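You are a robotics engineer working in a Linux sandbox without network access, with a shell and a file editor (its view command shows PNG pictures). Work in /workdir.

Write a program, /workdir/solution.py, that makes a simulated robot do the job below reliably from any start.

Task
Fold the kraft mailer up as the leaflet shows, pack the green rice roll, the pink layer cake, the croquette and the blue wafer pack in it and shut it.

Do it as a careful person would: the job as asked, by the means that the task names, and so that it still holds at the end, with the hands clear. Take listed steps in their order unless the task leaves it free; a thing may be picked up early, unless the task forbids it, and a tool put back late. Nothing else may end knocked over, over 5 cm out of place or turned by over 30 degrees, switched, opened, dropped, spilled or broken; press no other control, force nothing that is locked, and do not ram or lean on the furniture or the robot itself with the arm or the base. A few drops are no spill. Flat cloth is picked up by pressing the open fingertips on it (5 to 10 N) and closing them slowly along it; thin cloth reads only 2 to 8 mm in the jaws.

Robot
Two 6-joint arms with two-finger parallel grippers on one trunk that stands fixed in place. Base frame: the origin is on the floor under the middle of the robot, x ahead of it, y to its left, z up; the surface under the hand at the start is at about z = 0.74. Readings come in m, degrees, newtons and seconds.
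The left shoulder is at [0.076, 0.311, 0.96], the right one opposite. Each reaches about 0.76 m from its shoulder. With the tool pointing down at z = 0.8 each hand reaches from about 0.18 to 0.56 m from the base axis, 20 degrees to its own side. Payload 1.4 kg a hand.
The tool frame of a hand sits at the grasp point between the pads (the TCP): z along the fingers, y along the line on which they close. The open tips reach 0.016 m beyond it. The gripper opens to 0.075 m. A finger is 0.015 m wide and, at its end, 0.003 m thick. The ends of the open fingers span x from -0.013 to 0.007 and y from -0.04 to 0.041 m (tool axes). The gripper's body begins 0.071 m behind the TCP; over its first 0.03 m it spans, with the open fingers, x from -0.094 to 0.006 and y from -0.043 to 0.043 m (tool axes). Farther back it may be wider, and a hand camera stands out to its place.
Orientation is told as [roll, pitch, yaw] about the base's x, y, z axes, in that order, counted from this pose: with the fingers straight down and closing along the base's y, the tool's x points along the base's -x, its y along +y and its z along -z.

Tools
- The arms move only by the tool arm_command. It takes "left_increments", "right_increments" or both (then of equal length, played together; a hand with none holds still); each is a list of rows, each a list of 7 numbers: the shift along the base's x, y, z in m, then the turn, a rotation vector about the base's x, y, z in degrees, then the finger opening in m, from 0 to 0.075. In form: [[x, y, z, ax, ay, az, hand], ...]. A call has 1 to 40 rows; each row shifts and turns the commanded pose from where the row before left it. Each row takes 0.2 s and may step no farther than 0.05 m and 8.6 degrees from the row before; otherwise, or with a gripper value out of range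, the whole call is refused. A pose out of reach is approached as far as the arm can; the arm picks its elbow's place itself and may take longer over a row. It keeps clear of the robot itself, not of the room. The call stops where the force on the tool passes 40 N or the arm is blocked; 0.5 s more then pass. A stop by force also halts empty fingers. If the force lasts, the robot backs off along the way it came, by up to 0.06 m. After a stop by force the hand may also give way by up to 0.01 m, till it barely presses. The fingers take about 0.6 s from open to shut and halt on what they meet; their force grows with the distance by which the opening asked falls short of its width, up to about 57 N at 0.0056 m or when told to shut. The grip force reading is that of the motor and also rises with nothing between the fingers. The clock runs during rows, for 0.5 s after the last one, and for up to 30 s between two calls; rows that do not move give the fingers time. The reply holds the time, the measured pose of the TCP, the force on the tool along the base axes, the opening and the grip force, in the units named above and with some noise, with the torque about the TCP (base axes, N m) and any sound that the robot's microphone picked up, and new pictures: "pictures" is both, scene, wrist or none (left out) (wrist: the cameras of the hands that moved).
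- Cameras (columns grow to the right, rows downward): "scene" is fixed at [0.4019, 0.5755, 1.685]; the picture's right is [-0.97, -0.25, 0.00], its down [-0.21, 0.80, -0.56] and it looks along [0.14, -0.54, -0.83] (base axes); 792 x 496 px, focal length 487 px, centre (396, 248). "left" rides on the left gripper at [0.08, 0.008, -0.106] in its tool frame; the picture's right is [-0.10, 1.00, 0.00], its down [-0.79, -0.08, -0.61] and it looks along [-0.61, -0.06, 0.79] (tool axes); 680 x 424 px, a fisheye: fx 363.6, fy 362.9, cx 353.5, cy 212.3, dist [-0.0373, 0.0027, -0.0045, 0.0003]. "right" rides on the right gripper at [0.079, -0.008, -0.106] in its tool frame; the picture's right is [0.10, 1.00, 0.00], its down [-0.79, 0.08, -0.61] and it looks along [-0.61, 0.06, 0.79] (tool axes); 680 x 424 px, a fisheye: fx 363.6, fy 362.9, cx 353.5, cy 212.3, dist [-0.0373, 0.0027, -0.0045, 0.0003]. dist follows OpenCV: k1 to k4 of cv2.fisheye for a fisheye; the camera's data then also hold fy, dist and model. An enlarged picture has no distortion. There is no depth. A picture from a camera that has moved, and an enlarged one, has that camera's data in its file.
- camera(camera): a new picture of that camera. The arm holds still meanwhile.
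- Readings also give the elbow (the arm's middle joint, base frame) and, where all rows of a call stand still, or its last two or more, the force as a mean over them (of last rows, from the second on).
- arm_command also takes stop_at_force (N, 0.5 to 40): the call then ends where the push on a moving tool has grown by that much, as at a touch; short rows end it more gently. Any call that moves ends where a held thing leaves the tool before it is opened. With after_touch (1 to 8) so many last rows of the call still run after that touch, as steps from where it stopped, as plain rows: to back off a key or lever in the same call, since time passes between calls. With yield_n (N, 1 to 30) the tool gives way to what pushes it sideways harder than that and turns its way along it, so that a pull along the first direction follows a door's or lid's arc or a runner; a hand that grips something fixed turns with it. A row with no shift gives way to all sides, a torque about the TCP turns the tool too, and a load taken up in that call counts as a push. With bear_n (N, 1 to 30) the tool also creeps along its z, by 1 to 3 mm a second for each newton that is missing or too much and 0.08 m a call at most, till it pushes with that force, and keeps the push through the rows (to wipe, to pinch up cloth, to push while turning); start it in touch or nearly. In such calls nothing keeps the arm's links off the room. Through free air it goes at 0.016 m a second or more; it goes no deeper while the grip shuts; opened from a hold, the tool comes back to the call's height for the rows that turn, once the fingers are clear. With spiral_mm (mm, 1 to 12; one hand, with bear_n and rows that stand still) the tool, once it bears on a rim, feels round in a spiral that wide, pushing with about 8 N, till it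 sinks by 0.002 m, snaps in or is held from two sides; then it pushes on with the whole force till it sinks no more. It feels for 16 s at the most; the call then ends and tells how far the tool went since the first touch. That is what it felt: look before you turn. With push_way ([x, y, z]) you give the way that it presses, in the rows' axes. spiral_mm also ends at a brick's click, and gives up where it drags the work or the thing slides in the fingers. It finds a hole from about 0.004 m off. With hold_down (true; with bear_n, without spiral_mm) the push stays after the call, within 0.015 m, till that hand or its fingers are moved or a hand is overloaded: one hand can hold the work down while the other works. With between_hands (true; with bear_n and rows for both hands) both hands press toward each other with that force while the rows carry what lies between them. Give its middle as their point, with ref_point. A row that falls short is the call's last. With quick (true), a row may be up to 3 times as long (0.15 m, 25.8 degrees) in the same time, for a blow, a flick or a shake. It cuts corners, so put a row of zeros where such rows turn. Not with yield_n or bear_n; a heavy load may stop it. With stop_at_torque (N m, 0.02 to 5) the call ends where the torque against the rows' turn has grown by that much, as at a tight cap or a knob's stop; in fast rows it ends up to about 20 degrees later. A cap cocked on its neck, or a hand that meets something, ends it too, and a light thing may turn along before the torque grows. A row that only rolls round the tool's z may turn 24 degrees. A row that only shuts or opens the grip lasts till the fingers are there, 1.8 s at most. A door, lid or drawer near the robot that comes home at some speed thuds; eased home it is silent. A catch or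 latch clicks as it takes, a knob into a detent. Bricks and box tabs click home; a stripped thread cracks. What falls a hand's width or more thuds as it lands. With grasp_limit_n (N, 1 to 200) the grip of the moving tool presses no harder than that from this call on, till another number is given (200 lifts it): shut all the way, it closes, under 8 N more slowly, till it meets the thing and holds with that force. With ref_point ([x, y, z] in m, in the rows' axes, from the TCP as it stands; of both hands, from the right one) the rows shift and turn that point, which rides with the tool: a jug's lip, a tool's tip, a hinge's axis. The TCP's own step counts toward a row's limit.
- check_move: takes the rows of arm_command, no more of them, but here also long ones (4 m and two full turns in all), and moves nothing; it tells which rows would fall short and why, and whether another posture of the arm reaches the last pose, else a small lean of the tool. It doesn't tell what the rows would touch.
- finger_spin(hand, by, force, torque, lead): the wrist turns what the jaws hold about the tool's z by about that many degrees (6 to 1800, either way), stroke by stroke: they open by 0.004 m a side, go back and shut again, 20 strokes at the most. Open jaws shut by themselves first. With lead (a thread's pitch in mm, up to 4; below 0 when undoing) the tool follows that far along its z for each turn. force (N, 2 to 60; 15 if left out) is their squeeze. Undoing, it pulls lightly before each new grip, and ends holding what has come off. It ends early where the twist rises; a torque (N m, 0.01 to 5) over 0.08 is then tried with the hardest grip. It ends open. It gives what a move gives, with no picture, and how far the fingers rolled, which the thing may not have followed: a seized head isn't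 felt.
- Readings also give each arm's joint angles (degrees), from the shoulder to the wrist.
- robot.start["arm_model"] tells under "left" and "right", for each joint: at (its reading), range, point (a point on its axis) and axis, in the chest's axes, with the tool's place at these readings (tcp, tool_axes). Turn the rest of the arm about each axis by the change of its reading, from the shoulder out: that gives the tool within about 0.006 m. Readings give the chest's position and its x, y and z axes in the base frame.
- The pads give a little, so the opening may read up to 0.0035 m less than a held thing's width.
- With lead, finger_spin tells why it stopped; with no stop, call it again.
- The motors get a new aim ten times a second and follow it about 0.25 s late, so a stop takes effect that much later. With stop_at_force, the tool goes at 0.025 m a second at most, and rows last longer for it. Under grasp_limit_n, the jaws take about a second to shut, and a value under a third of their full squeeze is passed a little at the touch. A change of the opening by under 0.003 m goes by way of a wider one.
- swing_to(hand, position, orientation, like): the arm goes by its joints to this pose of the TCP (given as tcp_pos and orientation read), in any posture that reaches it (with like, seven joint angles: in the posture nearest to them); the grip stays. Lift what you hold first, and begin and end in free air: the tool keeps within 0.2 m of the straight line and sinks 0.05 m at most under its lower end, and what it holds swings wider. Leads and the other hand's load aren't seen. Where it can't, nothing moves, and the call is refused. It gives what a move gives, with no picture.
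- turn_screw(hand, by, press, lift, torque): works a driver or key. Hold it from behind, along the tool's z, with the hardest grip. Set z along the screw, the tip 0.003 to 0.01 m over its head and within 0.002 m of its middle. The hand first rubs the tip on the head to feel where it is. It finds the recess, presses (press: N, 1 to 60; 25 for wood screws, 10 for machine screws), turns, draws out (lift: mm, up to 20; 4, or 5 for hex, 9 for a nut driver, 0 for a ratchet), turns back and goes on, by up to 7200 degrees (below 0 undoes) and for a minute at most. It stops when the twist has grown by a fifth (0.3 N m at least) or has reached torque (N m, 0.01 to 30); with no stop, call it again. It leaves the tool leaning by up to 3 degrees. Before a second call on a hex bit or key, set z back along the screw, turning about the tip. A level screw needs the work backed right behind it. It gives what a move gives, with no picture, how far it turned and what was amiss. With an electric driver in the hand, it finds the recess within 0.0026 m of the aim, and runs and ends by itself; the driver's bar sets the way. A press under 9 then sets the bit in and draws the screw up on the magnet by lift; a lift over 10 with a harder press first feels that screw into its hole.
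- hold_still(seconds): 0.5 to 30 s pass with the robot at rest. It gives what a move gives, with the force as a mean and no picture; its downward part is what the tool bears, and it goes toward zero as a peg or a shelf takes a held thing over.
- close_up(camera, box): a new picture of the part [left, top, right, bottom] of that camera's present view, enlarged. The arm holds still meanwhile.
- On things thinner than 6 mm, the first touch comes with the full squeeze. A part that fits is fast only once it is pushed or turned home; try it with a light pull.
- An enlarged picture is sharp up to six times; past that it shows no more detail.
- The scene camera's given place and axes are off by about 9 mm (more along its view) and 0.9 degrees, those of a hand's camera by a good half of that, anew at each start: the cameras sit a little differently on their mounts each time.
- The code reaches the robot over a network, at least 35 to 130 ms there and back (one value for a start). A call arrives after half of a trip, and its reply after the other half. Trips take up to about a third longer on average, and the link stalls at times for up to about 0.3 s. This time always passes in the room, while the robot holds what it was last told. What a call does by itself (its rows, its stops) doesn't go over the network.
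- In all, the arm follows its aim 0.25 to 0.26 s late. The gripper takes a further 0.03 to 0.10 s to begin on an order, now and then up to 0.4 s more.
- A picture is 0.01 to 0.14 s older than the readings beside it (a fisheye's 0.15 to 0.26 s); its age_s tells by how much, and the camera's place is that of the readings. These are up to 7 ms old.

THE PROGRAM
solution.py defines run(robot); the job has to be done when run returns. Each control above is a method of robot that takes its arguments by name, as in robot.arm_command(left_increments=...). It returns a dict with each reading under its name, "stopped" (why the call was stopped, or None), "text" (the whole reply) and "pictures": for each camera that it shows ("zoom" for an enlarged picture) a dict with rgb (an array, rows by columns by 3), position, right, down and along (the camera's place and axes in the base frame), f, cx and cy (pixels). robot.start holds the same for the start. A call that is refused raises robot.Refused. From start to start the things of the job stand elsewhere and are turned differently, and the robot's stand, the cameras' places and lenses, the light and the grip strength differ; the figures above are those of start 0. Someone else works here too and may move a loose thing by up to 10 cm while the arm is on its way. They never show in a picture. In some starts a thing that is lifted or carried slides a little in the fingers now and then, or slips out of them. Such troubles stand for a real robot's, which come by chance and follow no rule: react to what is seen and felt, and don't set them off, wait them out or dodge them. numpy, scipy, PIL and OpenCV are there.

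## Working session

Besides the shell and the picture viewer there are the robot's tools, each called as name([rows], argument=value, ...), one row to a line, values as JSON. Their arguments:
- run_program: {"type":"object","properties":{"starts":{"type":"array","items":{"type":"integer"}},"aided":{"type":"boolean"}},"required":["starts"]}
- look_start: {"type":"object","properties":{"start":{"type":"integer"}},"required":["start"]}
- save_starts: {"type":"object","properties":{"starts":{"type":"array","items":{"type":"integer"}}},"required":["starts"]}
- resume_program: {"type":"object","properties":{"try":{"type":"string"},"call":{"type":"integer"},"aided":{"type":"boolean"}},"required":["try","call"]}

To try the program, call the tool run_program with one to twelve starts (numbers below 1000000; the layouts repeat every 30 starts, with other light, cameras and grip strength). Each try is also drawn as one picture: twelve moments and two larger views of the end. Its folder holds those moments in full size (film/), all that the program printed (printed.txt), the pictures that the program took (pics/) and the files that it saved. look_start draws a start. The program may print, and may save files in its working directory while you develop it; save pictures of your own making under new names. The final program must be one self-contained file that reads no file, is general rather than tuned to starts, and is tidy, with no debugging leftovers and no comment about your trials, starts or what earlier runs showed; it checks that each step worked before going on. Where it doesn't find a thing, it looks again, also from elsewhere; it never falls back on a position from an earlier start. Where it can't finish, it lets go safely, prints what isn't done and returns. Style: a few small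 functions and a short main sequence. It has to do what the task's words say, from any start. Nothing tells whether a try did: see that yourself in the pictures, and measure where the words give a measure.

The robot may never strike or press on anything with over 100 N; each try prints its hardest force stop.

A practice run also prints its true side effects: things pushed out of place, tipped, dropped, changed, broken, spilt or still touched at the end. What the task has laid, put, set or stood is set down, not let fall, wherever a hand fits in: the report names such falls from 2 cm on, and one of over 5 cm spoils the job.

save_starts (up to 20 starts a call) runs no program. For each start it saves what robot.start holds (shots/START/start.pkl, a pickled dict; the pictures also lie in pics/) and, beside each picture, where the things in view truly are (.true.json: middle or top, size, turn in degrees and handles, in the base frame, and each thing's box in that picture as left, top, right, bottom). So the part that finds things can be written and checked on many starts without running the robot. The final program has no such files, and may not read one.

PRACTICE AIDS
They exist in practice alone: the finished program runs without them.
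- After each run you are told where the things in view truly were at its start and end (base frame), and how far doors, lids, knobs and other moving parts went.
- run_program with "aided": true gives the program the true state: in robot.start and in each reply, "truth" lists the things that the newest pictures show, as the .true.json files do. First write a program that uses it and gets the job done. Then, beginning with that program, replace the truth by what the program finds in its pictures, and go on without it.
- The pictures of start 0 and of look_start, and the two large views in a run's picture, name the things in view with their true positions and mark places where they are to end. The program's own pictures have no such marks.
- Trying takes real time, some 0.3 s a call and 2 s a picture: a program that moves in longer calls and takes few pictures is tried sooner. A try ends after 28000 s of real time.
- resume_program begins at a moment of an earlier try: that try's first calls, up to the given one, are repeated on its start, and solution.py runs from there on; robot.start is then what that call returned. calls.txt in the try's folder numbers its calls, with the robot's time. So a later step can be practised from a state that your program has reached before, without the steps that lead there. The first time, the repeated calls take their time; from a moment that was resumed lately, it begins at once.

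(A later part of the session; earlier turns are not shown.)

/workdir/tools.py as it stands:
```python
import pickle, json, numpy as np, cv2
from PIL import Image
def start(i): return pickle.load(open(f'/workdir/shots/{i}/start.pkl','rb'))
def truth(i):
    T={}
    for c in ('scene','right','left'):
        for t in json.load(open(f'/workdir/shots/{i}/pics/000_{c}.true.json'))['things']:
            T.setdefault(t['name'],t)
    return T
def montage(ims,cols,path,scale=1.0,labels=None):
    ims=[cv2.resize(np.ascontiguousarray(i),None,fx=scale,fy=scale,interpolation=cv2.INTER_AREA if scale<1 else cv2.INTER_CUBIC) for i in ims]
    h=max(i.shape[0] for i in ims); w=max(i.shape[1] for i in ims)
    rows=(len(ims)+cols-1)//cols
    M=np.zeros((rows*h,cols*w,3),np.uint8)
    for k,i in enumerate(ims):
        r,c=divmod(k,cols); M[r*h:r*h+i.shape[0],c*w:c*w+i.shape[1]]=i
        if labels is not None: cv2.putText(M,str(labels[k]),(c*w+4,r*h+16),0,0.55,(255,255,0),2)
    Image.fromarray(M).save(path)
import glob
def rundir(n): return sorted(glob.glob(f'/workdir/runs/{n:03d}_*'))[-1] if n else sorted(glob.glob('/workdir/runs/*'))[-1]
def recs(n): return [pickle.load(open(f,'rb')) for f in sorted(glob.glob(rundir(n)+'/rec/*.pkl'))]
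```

```bash
cd /workdir; ls; wc -l src/*.py dev.py chk.py solution.py; cat solution.py; ls runs | tail -5
```

```text
__pycache__
chk.py
dev.py
kin.py
lib.py
mont.py
pics
runs
shots
solution.py
src
start0
t1.py
t2.py
t3.py
t4.py
t5.py
t6.py
t7.py
tmp
tools.py
vis0.py
  134 src/a_geom.py
  135 src/b_card.py
  200 src/c_belief.py
  118 src/d_rig.py
   66 src/e_find.py
   58 src/f_flat.py
  125 src/g_walls.py
   43 src/h_sides.py
  102 dev.py
   45 chk.py
   13 solution.py
 1039 total
import sys
sys.path.insert(0,'/workdir')
from dev import *
def run(robot):
    rig=begin(robot,(45,117)); b=rig.belief; c=b.card()
    h=Hold(rig,'left'); h.angle=90; h.card=Card(np.r_[0.44,0,-np.pi/2,b.x[57:]])
    P=side_path(c,'right')
    rig.move({'right':[(P[0][0]+UP*0.08,*P[0][1:3]),P[0]]},speed=0.04)
    h.roll(9); see(rig,'right',False); ang(rig); print(rig.robot.seen.get('right inner wall',{}).get('centre'))
    rig.move({'right':[P[1]]}); h.roll(0)
    for k,p in enumerate(P[2:]):
        rig.move({'right':[p]},speed=0.015); see(rig,'right',False); line(rig,'right','outer R','top R','inner R','back',tag='%d w%.0f'%(k,1000*rig.hands['right'].opening))
    see(rig,'scene',False); ang(rig)
042_start15
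043_start15
044_start15
045_start15
046_start15
```

```bash
cd /workdir; cat src/a_geom.py src/b_card.py src/c_belief.py
```

```text
"""Fold the kraft mailer, pack the four snacks in it and shut it.

Lengths on the mailer are in millimetres in its own frame: u along the front wall, v from the
front wall towards the lid, z up from the table. All else is in metres in the robot's base frame.
"""
import cv2
import numpy as np
from scipy.spatial.transform import Rotation

TABLE = 0.74
HANDS = ('left', 'right')
SIDE = {'left': 1, 'right': -1}
AHEAD, LEFT, UP = np.eye(3)
DOWN = np.diag([-1.0, 1.0, -1.0])
TIP = 0.016


class Failed(Exception):
    """A step could not be brought off."""


# ---------------------------------------------------------------- geometry

def turn(vector):
    return Rotation.from_rotvec(np.asarray(vector, float)).as_matrix()


def spin(axis, degrees):
    axis = np.asarray(axis, float)
    return turn(axis / np.linalg.norm(axis) * np.radians(degrees))


def rotvec(matrix):
    return Rotation.from_matrix(matrix).as_rotvec()


def unit(v):
    v = np.asarray(v, float)
    return v / (np.linalg.norm(v, axis=-1, keepdims=True) + 1e-12)


def wrap(degrees):
    return (degrees + 180.0) % 360.0 - 180.0


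def leaning(way, degrees):
    """The direction that leans from the vertical towards a level way by so much."""
    return UP * np.cos(np.radians(degrees)) + unit(way) * np.sin(np.radians(degrees))


def tool_axes(wrist, camera):
    """The tool's axes when, seen from the fingertips, the wrist and the hand camera lie in these directions."""
    z = -unit(wrist)
    x = unit(camera - (camera @ z) * z)
    return np.array([x, np.cross(z, x), z]).T


def project(cam, points):
    d = np.asarray(points) - cam['position']
    x, y, z = d @ cam['right'], d @ cam['down'], d @ cam['along']
    if cam.get('model') == 'fisheye':
        r = np.hypot(x, y) + 1e-12
        t = np.arctan2(r, z)
        scale = t * np.polyval([*cam['dist'][::-1], 1.0], np.minimum(t * t, 2.0)) / r
    else:
        scale = 1.0 / np.maximum(z, 1e-3)
    return np.stack([cam['cx'] + cam['f'] * x * scale, cam['cy'] + cam.get('fy', cam['f']) * y * scale], -1)


def rays(cam, pixels):
    pixels = np.asarray(pixels, float)
    x = (pixels[..., 0] - cam['cx']) / cam['f']
    y = (pixels[..., 1] - cam['cy']) / cam.get('fy', cam['f'])
    z = np.ones_like(x)
    if cam.get('model') == 'fisheye':
        t = d = np.hypot(x, y) + 1e-12
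        for _ in range(8):
            t = d / np.polyval([*cam['dist'][::-1], 1.0], t * t)
        x, y, z = x / d * np.sin(t), y / d * np.sin(t), np.cos(t)
    return unit(np.stack([x, y, z], -1) @ np.array([cam['right'], cam['down'], cam['along']]))


def on_plane(cam, pixels, z):
    d = rays(cam, pixels)
    return cam['position'] + d * ((z - cam['position'][2]) / np.minimum(d[..., 2:], -1e-3))


def sample(image, pixels):
    """Bilinear values of a picture at pixel places of any shape; zero outside it."""
    xy = np.asarray(pixels, np.float32)
    flat = xy.reshape(-1, 2) - 0.5
    flat = np.concatenate([flat, np.zeros((-len(flat) % 512 or 512, 2), np.float32)]).reshape(-1, 512, 2)
    values = cv2.remap(image, flat, None, cv2.INTER_LINEAR, borderMode=cv2.BORDER_CONSTANT)
    return values.reshape((-1,) + image.shape[2:])[:xy.size // 2].reshape(xy.shape[:-1] + image.shape[2:])


class Chain:
    """The kinematics of one arm."""
    JOINTS = [0, 1, 3, 4, 5, 6]

    def __init__(self, model, chest):
        self.zero = np.radians(model['at'])[self.JOINTS]
        self.limits = np.radians(model['range'])[self.JOINTS]
        self.points = np.array(model['point'])[self.JOINTS] + chest
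        self.axes = unit(np.array(model['axis'])[self.JOINTS])
        self.tcp = np.array(model['tcp']) + chest
        self.tool = Rotation.from_matrix(np.array(model['tool_axes']).T).as_matrix()

    def forward(self, q):
        """TCP, tool axes, and a point on and the direction of each joint's axis."""
        R, t, points, axes = np.eye(3), np.zeros(3), [], []
        for point, axis, r in zip(self.points, self.axes, turn(self.axes * (q - self.zero)[:, None])):
            points.append(R @ point + t)
            axes.append(R @ axis)
            t, R = R @ (point - r @ point) + t, R @ r
        return R @ self.tcp + t, R @ self.tool, np.array(points), np.array(axes)

    def jacobian(self, q, point):
        _, _, points, axes = self.forward(q)
        return np.vstack([np.cross(axes, point - points).T, axes.T])

    def inverse(self, p, R, q):
        """Joint angles for a pose, searched from q, and by how far they miss it."""
        for _ in range(50):
            p0, R0, points, axes = self.forward(q)
            error = np.r_[p - p0, 0.2 * rotvec(R @ R0.T)]
            if np.linalg.norm(error) < 2e-5:
                break
            J = np.vstack([np.cross(axes, p0 - points).T, 0.2 * axes.T])
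            step = np.linalg.solve(J.T @ J + 1e-4 * np.eye(6), J.T @ error)
            q = np.clip(q + step * min(1.0, 0.4 / (np.abs(step).max() + 1e-12)), *self.limits.T)
        return q, np.linalg.norm(error)


# ---------------------------------------------------------------- the mailer

def mirrored(half):
    return half + [(-u, v) for u, v in half[::-1] if u]


def die_cut():
    """Each panel's parent, a point on its crease, the way it points from there, and its outline."""
    panels = {
        'base': (None, (0, 0), (0, 1), mirrored([(91.7, -58), (91.7, 58)])),
        'front': ('base', (0, -58), (0, -1),
                  mirrored([(0, -108.5), (5, -109.5), (9.2, -113.6), (11, -118.9), (89.4, -118.9), (89.4, -58)])),
        'back': ('base', (0, 58), (0, 1), mirrored([(89.4, 58), (89.4, 120)])),
        'lid': ('back', (0, 120), (0, 1), mirrored([(83.3, 120), (83.3, 233.8)])),
        'tuck': ('lid', (0, 233.8), (0, 1),
                 mirrored([(79.5, 233.8), (79.5, 267), (78, 276.5), (72.6, 284.6), (65.9, 289.1), (58.2, 290.7)])),
    }
    ear = [(89.4, 59.7), (139, 59.7), (142.8, 64), (142.8, 101.7), (118, 115.8), (89.4, 117.8)]
    for s, side in ((-1, 'L'), (1, 'R')):
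        for name, parent, outline in (
                ('front ear', 'front', [(u, -v) for u, v in ear]),
                ('back ear', 'back', ear),
                ('outer', 'base', [(91.7, -58), (153.7, -58), (153.7, 58), (91.7, 58)]),
                ('top', 'outer ' + side, [(153.7, -55.5), (158.6, -55.3), (158.6, 55.3), (153.7, 55.5)]),
                ('inner', 'top ' + side, [(158.6, -55.3), (218.2, -52.3), (218.2, -41), (220.2, -40), (220.2, -21),
                                          (218.2, -20), (218.2, 20), (220.2, 21), (220.2, 40), (218.2, 41),
                                          (218.2, 52.3), (158.6, 55.3)]),
                ('wing', 'lid', [(83.3, 122.2), (92, 123.3), (100.4, 127), (110.2, 134), (121, 145.4),
                                 (129.2, 156.4), (137.3, 169.5), (137.3, 209.5), (83.3, 229.5)])):
            panels[f'{name} {side}'] = (parent, (s * outline[0][0], 0), (s, 0), [(s * u, v) for u, v in outline])
    return panels


PANELS = die_cut()
NAMES = list(PANELS)
CREASES = NAMES[1:]
HALF_CARD = 0.0008
HUB = (0, 56)


def rim_samples(step=6.0):
    """Points along every panel's rim in the flat blank, their outward directions, and their panels."""
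    points, normals, owners = [], [], []
    for k, (_, _, _, outline) in enumerate(PANELS.values()):
        corners = np.array(outline, float)
        sense = np.sign(cv2.contourArea(corners.astype(np.float32), True))
        for a, b in zip(corners, np.roll(corners, -1, 0)):
            n = int(np.linalg.norm(b - a) / step + 0.4)
            for i in range(n):
                points.append([*(a + (b - a) * (i + 0.5) / n), 0.0])
                normals.append(sense * unit([b[1] - a[1], a[0] - b[0], 0.0]))
                owners.append(k)
    return np.array(points) / 1000, np.array(normals), np.array(owners)


def panel_map():
    """The number of the panel at each half millimetre of the flat blank, or -1."""
    image = np.full((1200, 1200), -1, np.int16)
    for k, (_, _, _, outline) in enumerate(PANELS.values()):
        cv2.fillPoly(image, [np.round((np.array(outline) + 300) * 2).astype(np.int32)], k)
    return image


def lineage():
    """Which creases carry which panels."""
    table = np.zeros((len(NAMES), len(CREASES)), bool)
    for k, name in enumerate(NAMES):
        while name != 'base':
            table[k, CREASES.index(name)] = True
            name = PANELS[name][0]
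    return table


RIM, RIM_OUT, RIM_PANEL = rim_samples()
PANEL_MAP = panel_map()
CARRIES = lineage()


class Card:
    """The mailer at a given place (x, y, yaw) with given crease angles, in radians."""

    def __init__(self, state):
        self.origin = np.array([state[0], state[1], TABLE])
        self.yaw = np.degrees(state[2])
        self.axes = turn(UP * state[2])
        self.angle = dict(zip(CREASES, np.degrees(state[3:])))
        R, t, self.pivots, self.hinges = [self.axes], [self.origin + UP * HALF_CARD], [], []
        for name, angle in zip(CREASES, state[3:]):
            parent, point, way, _ = PANELS[name]
            k = NAMES.index(parent)
            point, axis = np.array([*point, 0.0]) / 1000, np.array([way[1], -way[0], 0.0])
            r = turn(axis * angle)
            self.pivots.append(R[k] @ point + t[k])
            self.hinges.append(R[k] @ axis)
            R.append(R[k] @ r)
            t.append(self.pivots[-1] - R[-1] @ point)
        self.R, self.t = np.array(R), np.array(t)

    def at(self, u, v, z):
        return self.origin + self.axes @ np.array([u, v, z]) / 1000

    def way(self, u, v):
        return self.axes @ unit([u, v, 0])

    def local(self, point):
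        return 1000 * (point - self.origin) @ self.axes

    def on(self, panel, u, v, lift=0.0):
        """Where a point of the flat blank now is; lift is towards the panel's inner face."""
        k = NAMES.index(panel)
        return self.R[k] @ np.array([u, v, lift]) / 1000 + self.t[k]

    def rim(self):
        R = self.R[RIM_PANEL]
        return (np.einsum('nij,nj->ni', R, RIM) + self.t[RIM_PANEL], np.einsum('nij,nj->ni', R, RIM_OUT), R[:, :, 2])

    def hit(self, eye, directions):
        """The first panel that each ray meets (-1 for none), and how far off."""
        eyes = np.einsum('kji,kj->ki', self.R, eye - self.t)
        d = np.einsum('kji,nj->kni', self.R, directions)
        reach = -eyes[:, None, 2] / np.where(np.abs(d[..., 2]) < 1e-9, 1e-9, d[..., 2])
        cell = np.clip((eyes[:, None, :2] + reach[..., None] * d[..., :2]) * 2000 + 600.5, 0, 1199).astype(int)
        inside = (PANEL_MAP[cell[..., 1], cell[..., 0]] == np.arange(len(NAMES))[:, None]) & (reach > 0)
        reach = np.where(inside, reach, np.inf)
        return np.where(inside.any(0), reach.argmin(0), -1), reach.min(0)

    def motion(self, points, panels):
        """How points of the given panels move with the place and with each crease."""
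        J = np.zeros((len(points), 3 + len(CREASES), 3))
        J[:, 0, 0] = J[:, 1, 1] = 1.0
        J[:, 2] = np.cross(UP, points - self.origin)
        J[:, 3:] = np.cross(self.hinges, points[:, None] - np.array(self.pivots)) * CARRIES[panels][..., None]
        return J


# ---------------------------------------------------------------- seeing

def warmth(rgb):
    """How much redder than blue each pixel is, and how bright."""
    image = cv2.GaussianBlur(rgb.astype(np.float32), (0, 0), 0.8)
    return (image[..., 0] - image[..., 2]) / (image[..., 0] + image[..., 2] + 40), image.mean(2)


def finger_apex(picture, guess, zoom=4, half=48):
    """The pixel at the very end of the dark finger near the guessed pixel, or None."""
    x0, y0 = int(guess[0] - half), int(guess[1] - half)
    grey = picture['rgb'][y0:y0 + 2 * half + 20, x0:x0 + 2 * half].astype(np.float32).max(2)
    grey = cv2.resize(cv2.GaussianBlur(grey, (0, 0), 0.6), None, fx=zoom, fy=zoom, interpolation=cv2.INTER_CUBIC)
    level = 0.6 * np.percentile(grey, 3) + 0.4 * np.percentile(grey, 70)
    for _ in range(2):
        dark = cv2.morphologyEx((grey < level).astype(np.uint8), cv2.MORPH_OPEN, np.ones((2 * zoom, 2 * zoom)))
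        n, labels, stats, _ = cv2.connectedComponentsWithStats(dark)
        blobs = [k for k in range(1, n) if 6 * zoom < stats[k, 1] < len(grey) - 12 * zoom
                 and stats[k, 1] + stats[k, 3] == len(grey)]
        if not blobs:
            return None
        ys, xs = np.nonzero(labels == max(blobs, key=lambda k: stats[k, 4]))
        top = ys.min()
        x = xs[ys < top + 3 * zoom].mean()
        beyond = grey[top - 6 * zoom:top - 3 * zoom, max(0, int(x) - 4 * zoom):int(x) + 4 * zoom]
        level = 0.5 * (grey[top + 6 * zoom, int(x)] + np.median(beyond))
    return np.array([x0 + (x + 0.5) / zoom, y0 + top / zoom])


class Belief:
    """One Kalman filter for the errors of both arms and all cameras, and for the mailer's place and creases.

    Each joint has a fixed error, one that drifts as it turns, and play that trails its last motion.
    A posture is an array of two rows: the joints' readings, and the side (-1 to 1) their play is on.
    """
    FIXED = {'left': slice(0, 6), 'right': slice(24, 30)}
    DRIFT = {'left': slice(6, 12), 'right': slice(30, 36)}
    PLAY = {'left': slice(12, 18), 'right': slice(36, 42)}
    MOUNT = {'left': slice(18, 24), 'right': slice(42, 48), 'scene': slice(48, 54)}
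    CARD = slice(54, 57 + len(CREASES))
    DRIFT_SD = np.radians([0.5, 0.4, 0.4, 0.5, 0.5, 0.5])

    def __init__(self, chains):
        self.chains = chains
        self.x = np.zeros(self.CARD.stop)
        sd = np.full(len(self.x), 1e-3)
        for hand in HANDS:
            sd[self.FIXED[hand]] = np.radians([1.0, 1.5, 1.5, 2.0, 2.0, 2.0])
            sd[self.DRIFT[hand]] = self.DRIFT_SD
            self.x[self.PLAY[hand]], sd[self.PLAY[hand]] = np.radians(0.2), np.radians(0.15)
            sd[self.MOUNT[hand]] = [0.005] * 3 + [0.009] * 3
        sd[self.MOUNT['scene']] = [0.01] * 3 + [0.014] * 3
        self.P = np.diag(sd ** 2)
        self.seen_from = {}

    def card(self, x=None):
        return Card((self.x if x is None else x)[self.CARD])

    def index(self, crease):
        return self.CARD.start + 3 + CREASES.index(crease)

    def loosen(self, mm, degrees):
        """The mailer may have been shifted and turned by about so much."""
        k = np.arange(3) + self.CARD.start
        self.P[k, k] += np.array([mm / 1000, mm / 1000, np.radians(degrees)]) ** 2

    def expect(self, crease, degrees, give):
        k = self.index(crease)
        self.x[k], self.P[k], self.P[:, k] = np.radians(degrees), 0.0, 0.0
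        self.P[k, k] = np.radians(give) ** 2

    def doubt(self, crease):
        return np.degrees(np.sqrt(self.P[self.index(crease), self.index(crease)]))

    def kept(self, hand, q):
        """How much of each joint's changing error still holds at q."""
        moved = np.abs(q - self.seen_from.get(hand, q))
        return np.exp(-0.5 * (moved / 0.9) ** 2 - moved / 6.0)

    def advance(self, hand, q):
        keep, k = 0.995 * self.kept(hand, q), self.DRIFT[hand]
        self.x[k] *= keep
        self.P[k] *= keep[:, None]
        self.P[:, k] *= keep
        self.P[k, k] += np.diag(self.DRIFT_SD ** 2 * (1 - keep ** 2))
        self.seen_from[hand] = q

    def joint_error(self, hand, posture, x=None):
        x = self.x if x is None else x
        return x[self.FIXED[hand]] + self.kept(hand, posture[0]) * x[self.DRIFT[hand]] - posture[1] * x[self.PLAY[hand]]

    def correction(self, hand, posture, x=None):
        """The rigid motion that takes the hand from where it is read to where it truly is."""
        p0, R0, _, _ = self.chains[hand].forward(posture[0])
        p1, R1, _, _ = self.chains[hand].forward(posture[0] + self.joint_error(hand, posture, x))
        R = R1 @ R0.T
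        return R, p1 - R @ p0

    def camera(self, picture, x=None):
        """The picture with its camera's true pose, and how that pose changes with the state."""
        x = self.x if x is None else x
        name, posture = picture['camera'], picture.get('posture')
        axes = np.array([picture['right'], picture['down'], picture['along']]).T
        mount = x[self.MOUNT[name]]
        position, axes = picture['position'] + axes @ mount[:3], axes @ turn(mount[3:])
        J = np.zeros((6, len(x)))
        if name in HANDS:
            R, t = self.correction(name, posture, x)
            position, axes = R @ position + t, R @ axes
            J[:, self.FIXED[name]] = J[:, self.DRIFT[name]] = self.chains[name].jacobian(posture[0], position)
            J[:, self.PLAY[name]] = -J[:, self.FIXED[name]] * posture[1]
        J[:, self.MOUNT[name]] = np.kron(np.eye(2), axes)
        return dict(picture, position=position, right=axes[:, 0], down=axes[:, 1], along=axes[:, 2]), J

    def calibrate_mount(self, picture, tcp, tool, opening):
        """Find the hand camera's place on the gripper from both fingertips in its picture."""
        k = self.MOUNT[picture['camera']]
        tips = tcp + np.array([[0.0055, s * (opening / 2 + 0.0016), 0.0155] for s in (-1, 1)]) @ tool.T
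        axes = np.array([picture['right'], picture['down'], picture['along']]).T

        def pixels(mount):
            right, down, along = (axes @ turn(mount[3:])).T
            return project(dict(picture, position=picture['position'] + axes @ mount[:3],
                                right=right, down=down, along=along), tips).ravel()

        found = [finger_apex(picture, guess) for guess in pixels(self.x[k]).reshape(2, 2)]
        if found[0] is None or found[1] is None:
            return False
        x, J = self.x, np.zeros((4, len(self.x)))
        for _ in range(3):
            J[:, k] = np.array([pixels(x[k] + d) - pixels(x[k]) for d in 1e-5 * np.eye(6)]).T / 1e-5
            surprise = np.ravel(found) - pixels(x[k]) + J @ (x - self.x)
            S = J @ self.P @ J.T + 0.4 ** 2 * np.eye(4)
            gain = self.P @ J.T @ np.linalg.inv(S)
            x = self.x + gain @ surprise
        if surprise @ np.linalg.solve(S, surprise) > 25:
            return False
        self.x, self.P = x, self.P - gain @ J @ self.P
        return True

    def outline(self, picture, x):
        """The mailer's outline in a picture: pixels, outward normals, and their rates of change with the state."""
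        cam, Jcam = self.camera(picture, x)
        card = self.card(x)
        points, out, faces = card.rim()
        sight = unit(points - cam['position'])
        away = unit(np.cross(sight, np.cross(out, faces)))
        away *= np.sign(np.sum(away * out, 1))[:, None]
        points = points + HALF_CARD * faces * np.sign(np.sum(away * faces, 1))[:, None]
        pixels = project(cam, points)
        height, width = picture['rgb'].shape[:2]
        keep = (np.abs(pixels - [width / 2, height / 2]) < [width / 2 - 3, height / 2 - 3]).all(1)
        keep &= sight @ cam['along'] > 0.3
        for gap in (0.001, 0.003):
            keep &= card.hit(cam['position'], unit(points + gap * away - cam['position']))[0] < 0
        points, pixels, away, panels = points[keep], pixels[keep], away[keep], RIM_PANEL[keep]
        rate = np.stack([project(cam, points + d) - pixels for d in 1e-5 * np.eye(3)], -1) / 1e-5
        along = unit(np.einsum('nij,nj->ni', rate, np.cross(out, faces)[keep]))
        normal = along[:, ::-1] * [1, -1]
        normal *= np.sign(np.einsum('ni,nij,nj->n', normal, rate, away))[:, None]
        G = np.einsum('ni,nij->nj', normal, rate)
        J = -np.hstack([G, np.cross(points - cam['position'], G)]) @ Jcam
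        J[:, self.CARD] = np.einsum('nkj,nj->nk', card.motion(points, panels), G)
        return pixels, normal, J, panels

    def update(self, picture):
        """Fit the state to the card's edges in a picture. Returns how many edge points agreed."""
        if picture['camera'] in HANDS:
            self.advance(picture['camera'], picture['posture'][0])
        warm, light = warmth(picture['rgb'])
        x, spread = self.x, self.P
        information = np.linalg.inv(self.P)
        for tolerance in (6.0, 4.0, 2.5, 1.5, 1.0, 0.8):
            pixels, normal, J, panels = self.outline(picture, x)
            if len(pixels) < 10:
                return 0
            reach = np.minimum(2.5 * np.sqrt(np.einsum('ni,ij,nj->n', J, spread, J)) + 2 * tolerance, 70)
            steps = np.arange(-int(reach.max()) - 5, int(reach.max()) + 5.5, 0.5)
            line = pixels[:, None] + steps[None, :, None] * normal[:, None]
            w, lit = sample(warm, line), sample(light, line) > 45
            edge = (w[:, 6:-10] - w[:, 10:-6]) * (lit[:, :-16] & lit[:, 16:] & (w[:, :-16] > 0.09) & (w[:, 16:] < 0.02))
            steps = steps[8:-8]
            edge *= np.abs(steps) <= reach[:, None]
            peak = (edge[:, 1:-1] >= edge[:, :-2]) & (edge[:, 1:-1] > edge[:, 2:]) & (edge[:, 1:-1] > 0.04)
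            nearest = np.where(peak, np.abs(steps[1:-1]), np.inf).argmin(1) + 1
            ok = peak.any(1)
            if ok.sum() < 10:
                return 0
            offset, Jk = steps[nearest][ok], J[ok]
            step = np.zeros_like(x)
            for scale in np.geomspace(max(np.median(np.abs(offset)), tolerance), tolerance, 6):
                weight = 1 / (1 + ((offset - Jk @ step) / scale) ** 2) ** 2 / (1.5 * scale) ** 2
                spread = np.linalg.inv(information + (Jk.T * weight) @ Jk)
                step = spread @ (Jk.T @ (weight * offset) - information @ (x - self.x))
            x = x + step
        self.x, self.P = x, (spread + spread.T) / 2
        self.trace = (pixels, pixels[ok] + offset[:, None] * normal[ok], np.abs(offset - Jk @ step) < 2)
        return int(np.sum(np.abs(offset - Jk @ step) < 2))
```

```bash
cd /workdir; cat src/d_rig.py src/e_find.py src/f_flat.py
```

```text
# ---------------------------------------------------------------- moving

class Hand:
    """One arm's readings and the pose that it was last told."""
    LAG = np.radians([0.18, 0.45, 0.42, 0.35, 0.22, 0.22])
    STIFFNESS = np.array([80.0, 80.0, 80.0, 40.0, 12.0, 15.0])
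    push = np.zeros(3)

    def __init__(self, name, belief, reply):
        self.name, self.belief, self.chain = name, belief, belief.chains[name]
        self.sense = np.zeros(6)
        self.read(reply)
        self.told_opening = float(np.clip(self.opening, 0, 0.075))
        self.settle()

    def read(self, reply):
        self.q = np.radians(reply[self.name + '_joint angles'])[Chain.JOINTS]
        self.tcp = np.array(reply[self.name + '_tcp_pos'])
        self.tool = Rotation.from_euler('xyz', reply[self.name + '_orientation'], degrees=True).as_matrix() @ DOWN
        self.force = np.array(reply[self.name + '_wrist_force'])
        self.opening = reply[self.name + '_gripper_width']

    def settle(self):
        """Take it that the arm has been told to stay where it is."""
        self.told, self.push = (self.tcp, self.tool), np.zeros(3)
        self.aim = self.pose()
        self.aim_q = self.q + self.belief.joint_error(self.name, self.posture())

    def posture(self):
        return np.array([self.q, self.sense])

    def pose(self):
        """Where the point between the fingertips truly is, and the tool's axes."""
        R, t = self.belief.correction(self.name, self.posture())
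        return R @ (self.tcp + TIP * self.tool[:, 2]) + t, R @ self.tool

    def within_reach(self, tip, R):
        """These axes, leaned towards the shoulder as far as the arm needs to reach tip with a bent elbow."""
        q = self.aim_q
        across = np.cross(UP, self.chain.points[1] - tip)
        for lean in range(0, 60, 3):
            q, miss = self.chain.inverse(tip - TIP * (spin(across, lean) @ R)[:, 2], spin(across, lean) @ R, q)
            points = self.chain.forward(q)[2]
            if miss < 1e-3 and np.linalg.norm(points[3] - points[1]) < 0.475:
                return spin(across, lean) @ R
        return R

    def steer(self, tip, R, push):
        """The TCP pose to ask for so that the fingertips truly come to tip and push there with a force."""
        q, miss = self.chain.inverse(tip - TIP * R[:, 2], R, self.aim_q)
        self.sense = np.clip(self.sense + (q - self.aim_q) / np.radians(0.25), -1, 1)
        self.aim, self.aim_q, self.miss, self.push = (tip, R), q, miss, push
        lean = push @ self.chain.jacobian(q, tip)[:3] / self.STIFFNESS
        q = q - self.belief.joint_error(self.name, np.array([q, self.sense])) + self.sense * self.LAG + lean
        return self.chain.forward(np.clip(q, *self.chain.limits.T))[:2]


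class Rig:
    """The robot, moved by where its fingertips are truly to go."""

    def __init__(self, robot):
        self.robot = robot
        start = robot.start
        self.belief = Belief({h: Chain(start['arm_model'][h], np.array(start['chest position'])) for h in HANDS})
        self.hands = {h: Hand(h, self.belief, start) for h in HANDS}

    def take(self, reply):
        for hand in self.hands.values():
            hand.read(reply)
        self.reply = reply
        return reply

    def picture(self, camera):
        picture = dict(self.robot.camera(camera=camera)['pictures'][camera], camera=camera)
        if camera in HANDS:
            picture['posture'] = self.hands[camera].posture()
        return picture

    def move(self, paths, speed=0.03, turning=7.5, rest=0, **options):
        """Lead each named hand through its list of (tip, axes, opening); None keeps what it had.

        The lists are played together. speed and turning are the most for one row.
        """
        rows = {name: [] for name in paths}
        for k in range(max(len(path) for path in paths.values())):
            legs, count = {}, 1
            for name, path in paths.items():
                hand = self.hands[name]
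                tip, R, opening, push = (*path[min(k, len(path) - 1)], np.zeros(3))[:4]
                tip, R = hand.aim[0] if tip is None else tip, hand.aim[1] if R is None else R
                opening = hand.told_opening if opening is None else opening
                swing = rotvec(R @ hand.aim[1].T)
                shift = tip - TIP * R[:, 2] - hand.aim[0] + TIP * hand.aim[1][:, 2]
                count = max(count, np.linalg.norm(shift) / speed, np.degrees(np.linalg.norm(swing)) / turning,
                            np.linalg.norm(push - hand.push) / 5.0)
                legs[name] = (*hand.aim, hand.told_opening, hand.push, tip, swing, opening, push)
            count = int(np.ceil(count - 1e-6))
            for name, (tip0, R0, opening0, push0, tip, swing, opening, push) in legs.items():
                hand = self.hands[name]
                for s in np.arange(1, count + 1) / count:
                    p, R = hand.steer(tip0 + s * (tip - tip0), turn(s * swing) @ R0, push0 + s * (push - push0))
                    shift, angle = p - hand.told[0], np.degrees(rotvec(R @ hand.told[1].T))
                    cut = min(1.0, 0.049 / (np.linalg.norm(shift) + 1e-9), 8.5 / (np.linalg.norm(angle) + 1e-9))
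                    hand.told = (hand.told[0] + cut * shift, turn(np.radians(cut * angle)) @ hand.told[1])
                    hand.told_opening = float(np.clip(opening0 + s * (opening - opening0), 0, 0.075))
                    rows[name].append([*map(float, cut * shift), *map(float, cut * angle), hand.told_opening])
        for name in paths:
            rows[name] += [[0.0] * 6 + [self.hands[name].told_opening]] * rest
        for first in range(0, len(next(iter(rows.values()))), 40):
            chunk = {name + '_increments': rows[name][first:first + 40] for name in paths}
            reply = self.take(self.robot.arm_command(**chunk, pictures='none', **options))
            if reply['stopped'] or 'out of reach' in reply['text']:
                for name in HANDS if reply['stopped'] else paths:
                    self.hands[name].settle()
                return False
        return True




# ---------------------------------------------------------------- finding things

CELL = 0.004
GRID = np.stack(np.meshgrid(np.arange(0.1, 0.85, CELL), np.arange(-0.72, 0.66, CELL), TABLE, indexing='ij'), -1)[:, :, 0]


def from_above(cam, image, z=TABLE):
    """A picture laid out on the grid of the table, zero where it does not reach."""
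    points = GRID + UP * (z - TABLE)
    return sample(image, project(cam, points)) * (unit(points - cam['position']) @ cam['along'] > 0.4)


def blank_rings():
    """A band just inside and one just outside the flat blank's outline, centred on the base panel."""
    size = int(0.32 / CELL)
    mask = np.zeros((2 * size + 1, 2 * size + 1), np.uint8)
    for _, _, _, outline in PANELS.values():
        cv2.fillPoly(mask, [np.round(np.array(outline)[:, ::-1] / 1000 / CELL + size).astype(np.int32)], 1)
    disc = cv2.getStructuringElement(cv2.MORPH_ELLIPSE, (11, 11))
    return (mask - cv2.erode(mask, disc)).astype(np.float32), (cv2.dilate(mask, disc) - mask).astype(np.float32)


def find_blank(belief, pictures):
    """The place at which the flat blank best fits all pictures, and how well (0 to 1 for each picture)."""
    maps = []
    for picture in pictures:
        cam, (warm, light) = belief.camera(picture)[0], warmth(picture['rgb'])
        maps.append([from_above(cam, (test & (light > 50)).astype(np.float32)) for test in (warm > 0.09, warm < -0.01)])
    rings, best = blank_rings(), (0.0, None)
    size = len(rings[0])
    for yaw in range(-180, 180, 4):
        warp = cv2.getRotationMatrix2D((size // 2, size // 2), yaw, 1.0)
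        inner, outer = (cv2.warpAffine(ring, warp, (size, size)) / ring.sum() for ring in rings)
        total = 0.0
        for kraft, blue in maps:
            fit = (cv2.filter2D(kraft, -1, inner - 0.5 * outer, borderType=cv2.BORDER_CONSTANT)
                   + cv2.filter2D(blue, -1, outer - inner, borderType=cv2.BORDER_CONSTANT)) / 2
            total = total + cv2.dilate(fit, np.ones((7, 7))) + 0.2 * fit
        if total.max() > best[0]:
            best = (total.max(), [*GRID[np.unravel_index(total.argmax(), total.shape)][:2], np.radians(yaw)])
    return best[1], best[0] / 1.2 / len(pictures)


def free_table(belief, pictures):
    """The x of the table's near edge, and the y at which the room round the blank ends to the right and left."""
    card = belief.card()
    flat = np.clip(((GRID - card.origin) @ card.axes)[..., :2] * 2000 + 600, 0, 1199).astype(int)
    blank = (PANEL_MAP[flat[..., 1], flat[..., 0]] >= 0).astype(np.uint8)
    near, around = (cv2.dilate(blank, np.ones((n, n))) > 0 for n in (7, 21))
    table, taken = np.zeros(blank.shape, bool), np.zeros(blank.shape, np.uint8)
    for picture in pictures:
        cam = belief.camera(picture)[0]
        warm, light = (from_above(cam, image) for image in warmth(picture['rgb']))
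        bare = around & ~near & (warm < -0.01) & (light > 70)
        if bare.sum() > 50:
            lit = light > 0.65 * np.median(light[bare])
            table |= lit & (warm < 0.6 * np.median(warm[bare]))
            taken |= lit & (warm > 0.4 * np.median(warm[bare])) & ~near
    x, y = GRID[..., 0], GRID[..., 1]
    rows = cv2.erode((table & (np.abs(y) < 0.45)).astype(np.uint8), np.ones((7, 7))).sum(1) > 10
    edge = x[rows.argmax(), 0] - 3 * CELL
    taken = (cv2.morphologyEx(taken, cv2.MORPH_OPEN, np.ones((4, 4))) > 0) & (x > edge + 0.03) & (x < 0.62)
    middle = card.at(*HUB, 0)[1]
    return edge, y[taken & (y < middle)].max(initial=-0.4), y[taken & (y > middle)].min(initial=0.4)


# ---------------------------------------------------------------- the flat blank

def survey(rig, middle, calibrate=False):
    """Look at the flat blank from above with both hands and the scene camera."""
    rig.move({name: [(np.array([0.38, 0.5 * middle + side * 0.27, 0.97]), tool_axes(UP, side * LEFT), 0.075)]
              for name, side in SIDE.items()}, speed=0.045, rest=1)
    pictures = [rig.picture(camera) for camera in (*HANDS, 'scene')]
    belief = rig.belief
    for picture, hand in zip(pictures, rig.hands.values()):
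        if calibrate:
            belief.calibrate_mount(picture, hand.tcp, hand.tool, hand.opening)
    place, fit = find_blank(belief, pictures)
    belief.x[belief.CARD][:3] = place
    belief.loosen(12, 3)
    agreed = [belief.update(picture) for picture in pictures]
    print('   survey', fit, agreed)
    return pictures


def drag(rig, shift, angle, force=10.0):
    """Press on the blank with both hands, and slide and turn it under them."""
    hub = rig.belief.card().at(*HUB, 1.6)
    shift, angle = shift / 0.72, angle / 0.66
    above, landing, slide = {}, {}, {}
    for name, side in SIDE.items():
        way = np.array([hub + s * shift + spin(UP, (s - 0.5) * angle) @ LEFT * side * 0.085
                        for s in np.linspace(0, 1, 5)])
        way = np.vstack([way, way[-1] + 0.016 * unit(way[-1] - way[-2])])
        axes = [rig.hands[name].within_reach(p, tool_axes(leaning(side * LEFT, 10), -AHEAD)) for p in way]
        above[name] = [(way[0] + UP * z, axes[0], 0.0) for z in (0.05, 0.012)]
        landing[name] = [(way[0] - UP * 0.006, None, None)]
        slide[name] = [(way[0], None, None, -force * UP)] + [
            (p, R, None, force * (0.42 * ahead - UP)) for p, R, ahead in zip(way, axes, unit(np.gradient(way, axis=0)))]
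    rig.move(above, speed=0.045)
    rig.move(landing, speed=0.004)
    rig.move(slide, speed=0.015)
    rig.move({name: [(hand.pose()[0], None, None), (hand.pose()[0] + UP * 0.05, None, None)]
              for name, hand in rig.hands.items()})


def lay_out(rig):
    """Bring the blank between the trays, with its front wall to the right and its lid to the left."""
    edge, right, left = free_table(rig.belief, survey(rig, 0.0, calibrate=True))
    middle = (max(right, min(left - 0.6, -0.3)) + min(left, max(right + 0.6, 0.3))) / 2
    print('   table', round(edge, 3), round(right, 3), round(left, 3), round(middle, 3))
    for _ in range(12):
        card = rig.belief.card()
        angle = wrap(-card.yaw)
        shift = np.array([max(0.38, edge + 0.1), middle - 0.03 * (abs(angle) < 50), TABLE]) - card.at(*HUB, 0)
        print('   off', 1000 * shift, round(angle, 1), rig.robot.seen.get('kraft mailer', {}).get('centre'), card.origin * 1000)
        if abs(angle) < 7 and np.linalg.norm(shift) < 0.02:
            return
        most = 50 if np.linalg.norm(shift) < 0.06 else 15
        drag(rig, shift * min(1.0, 0.09 / np.linalg.norm(shift)), np.clip(angle, -most, most))
        survey(rig, middle)
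    raise Failed('the blank could not be slid into place')
```

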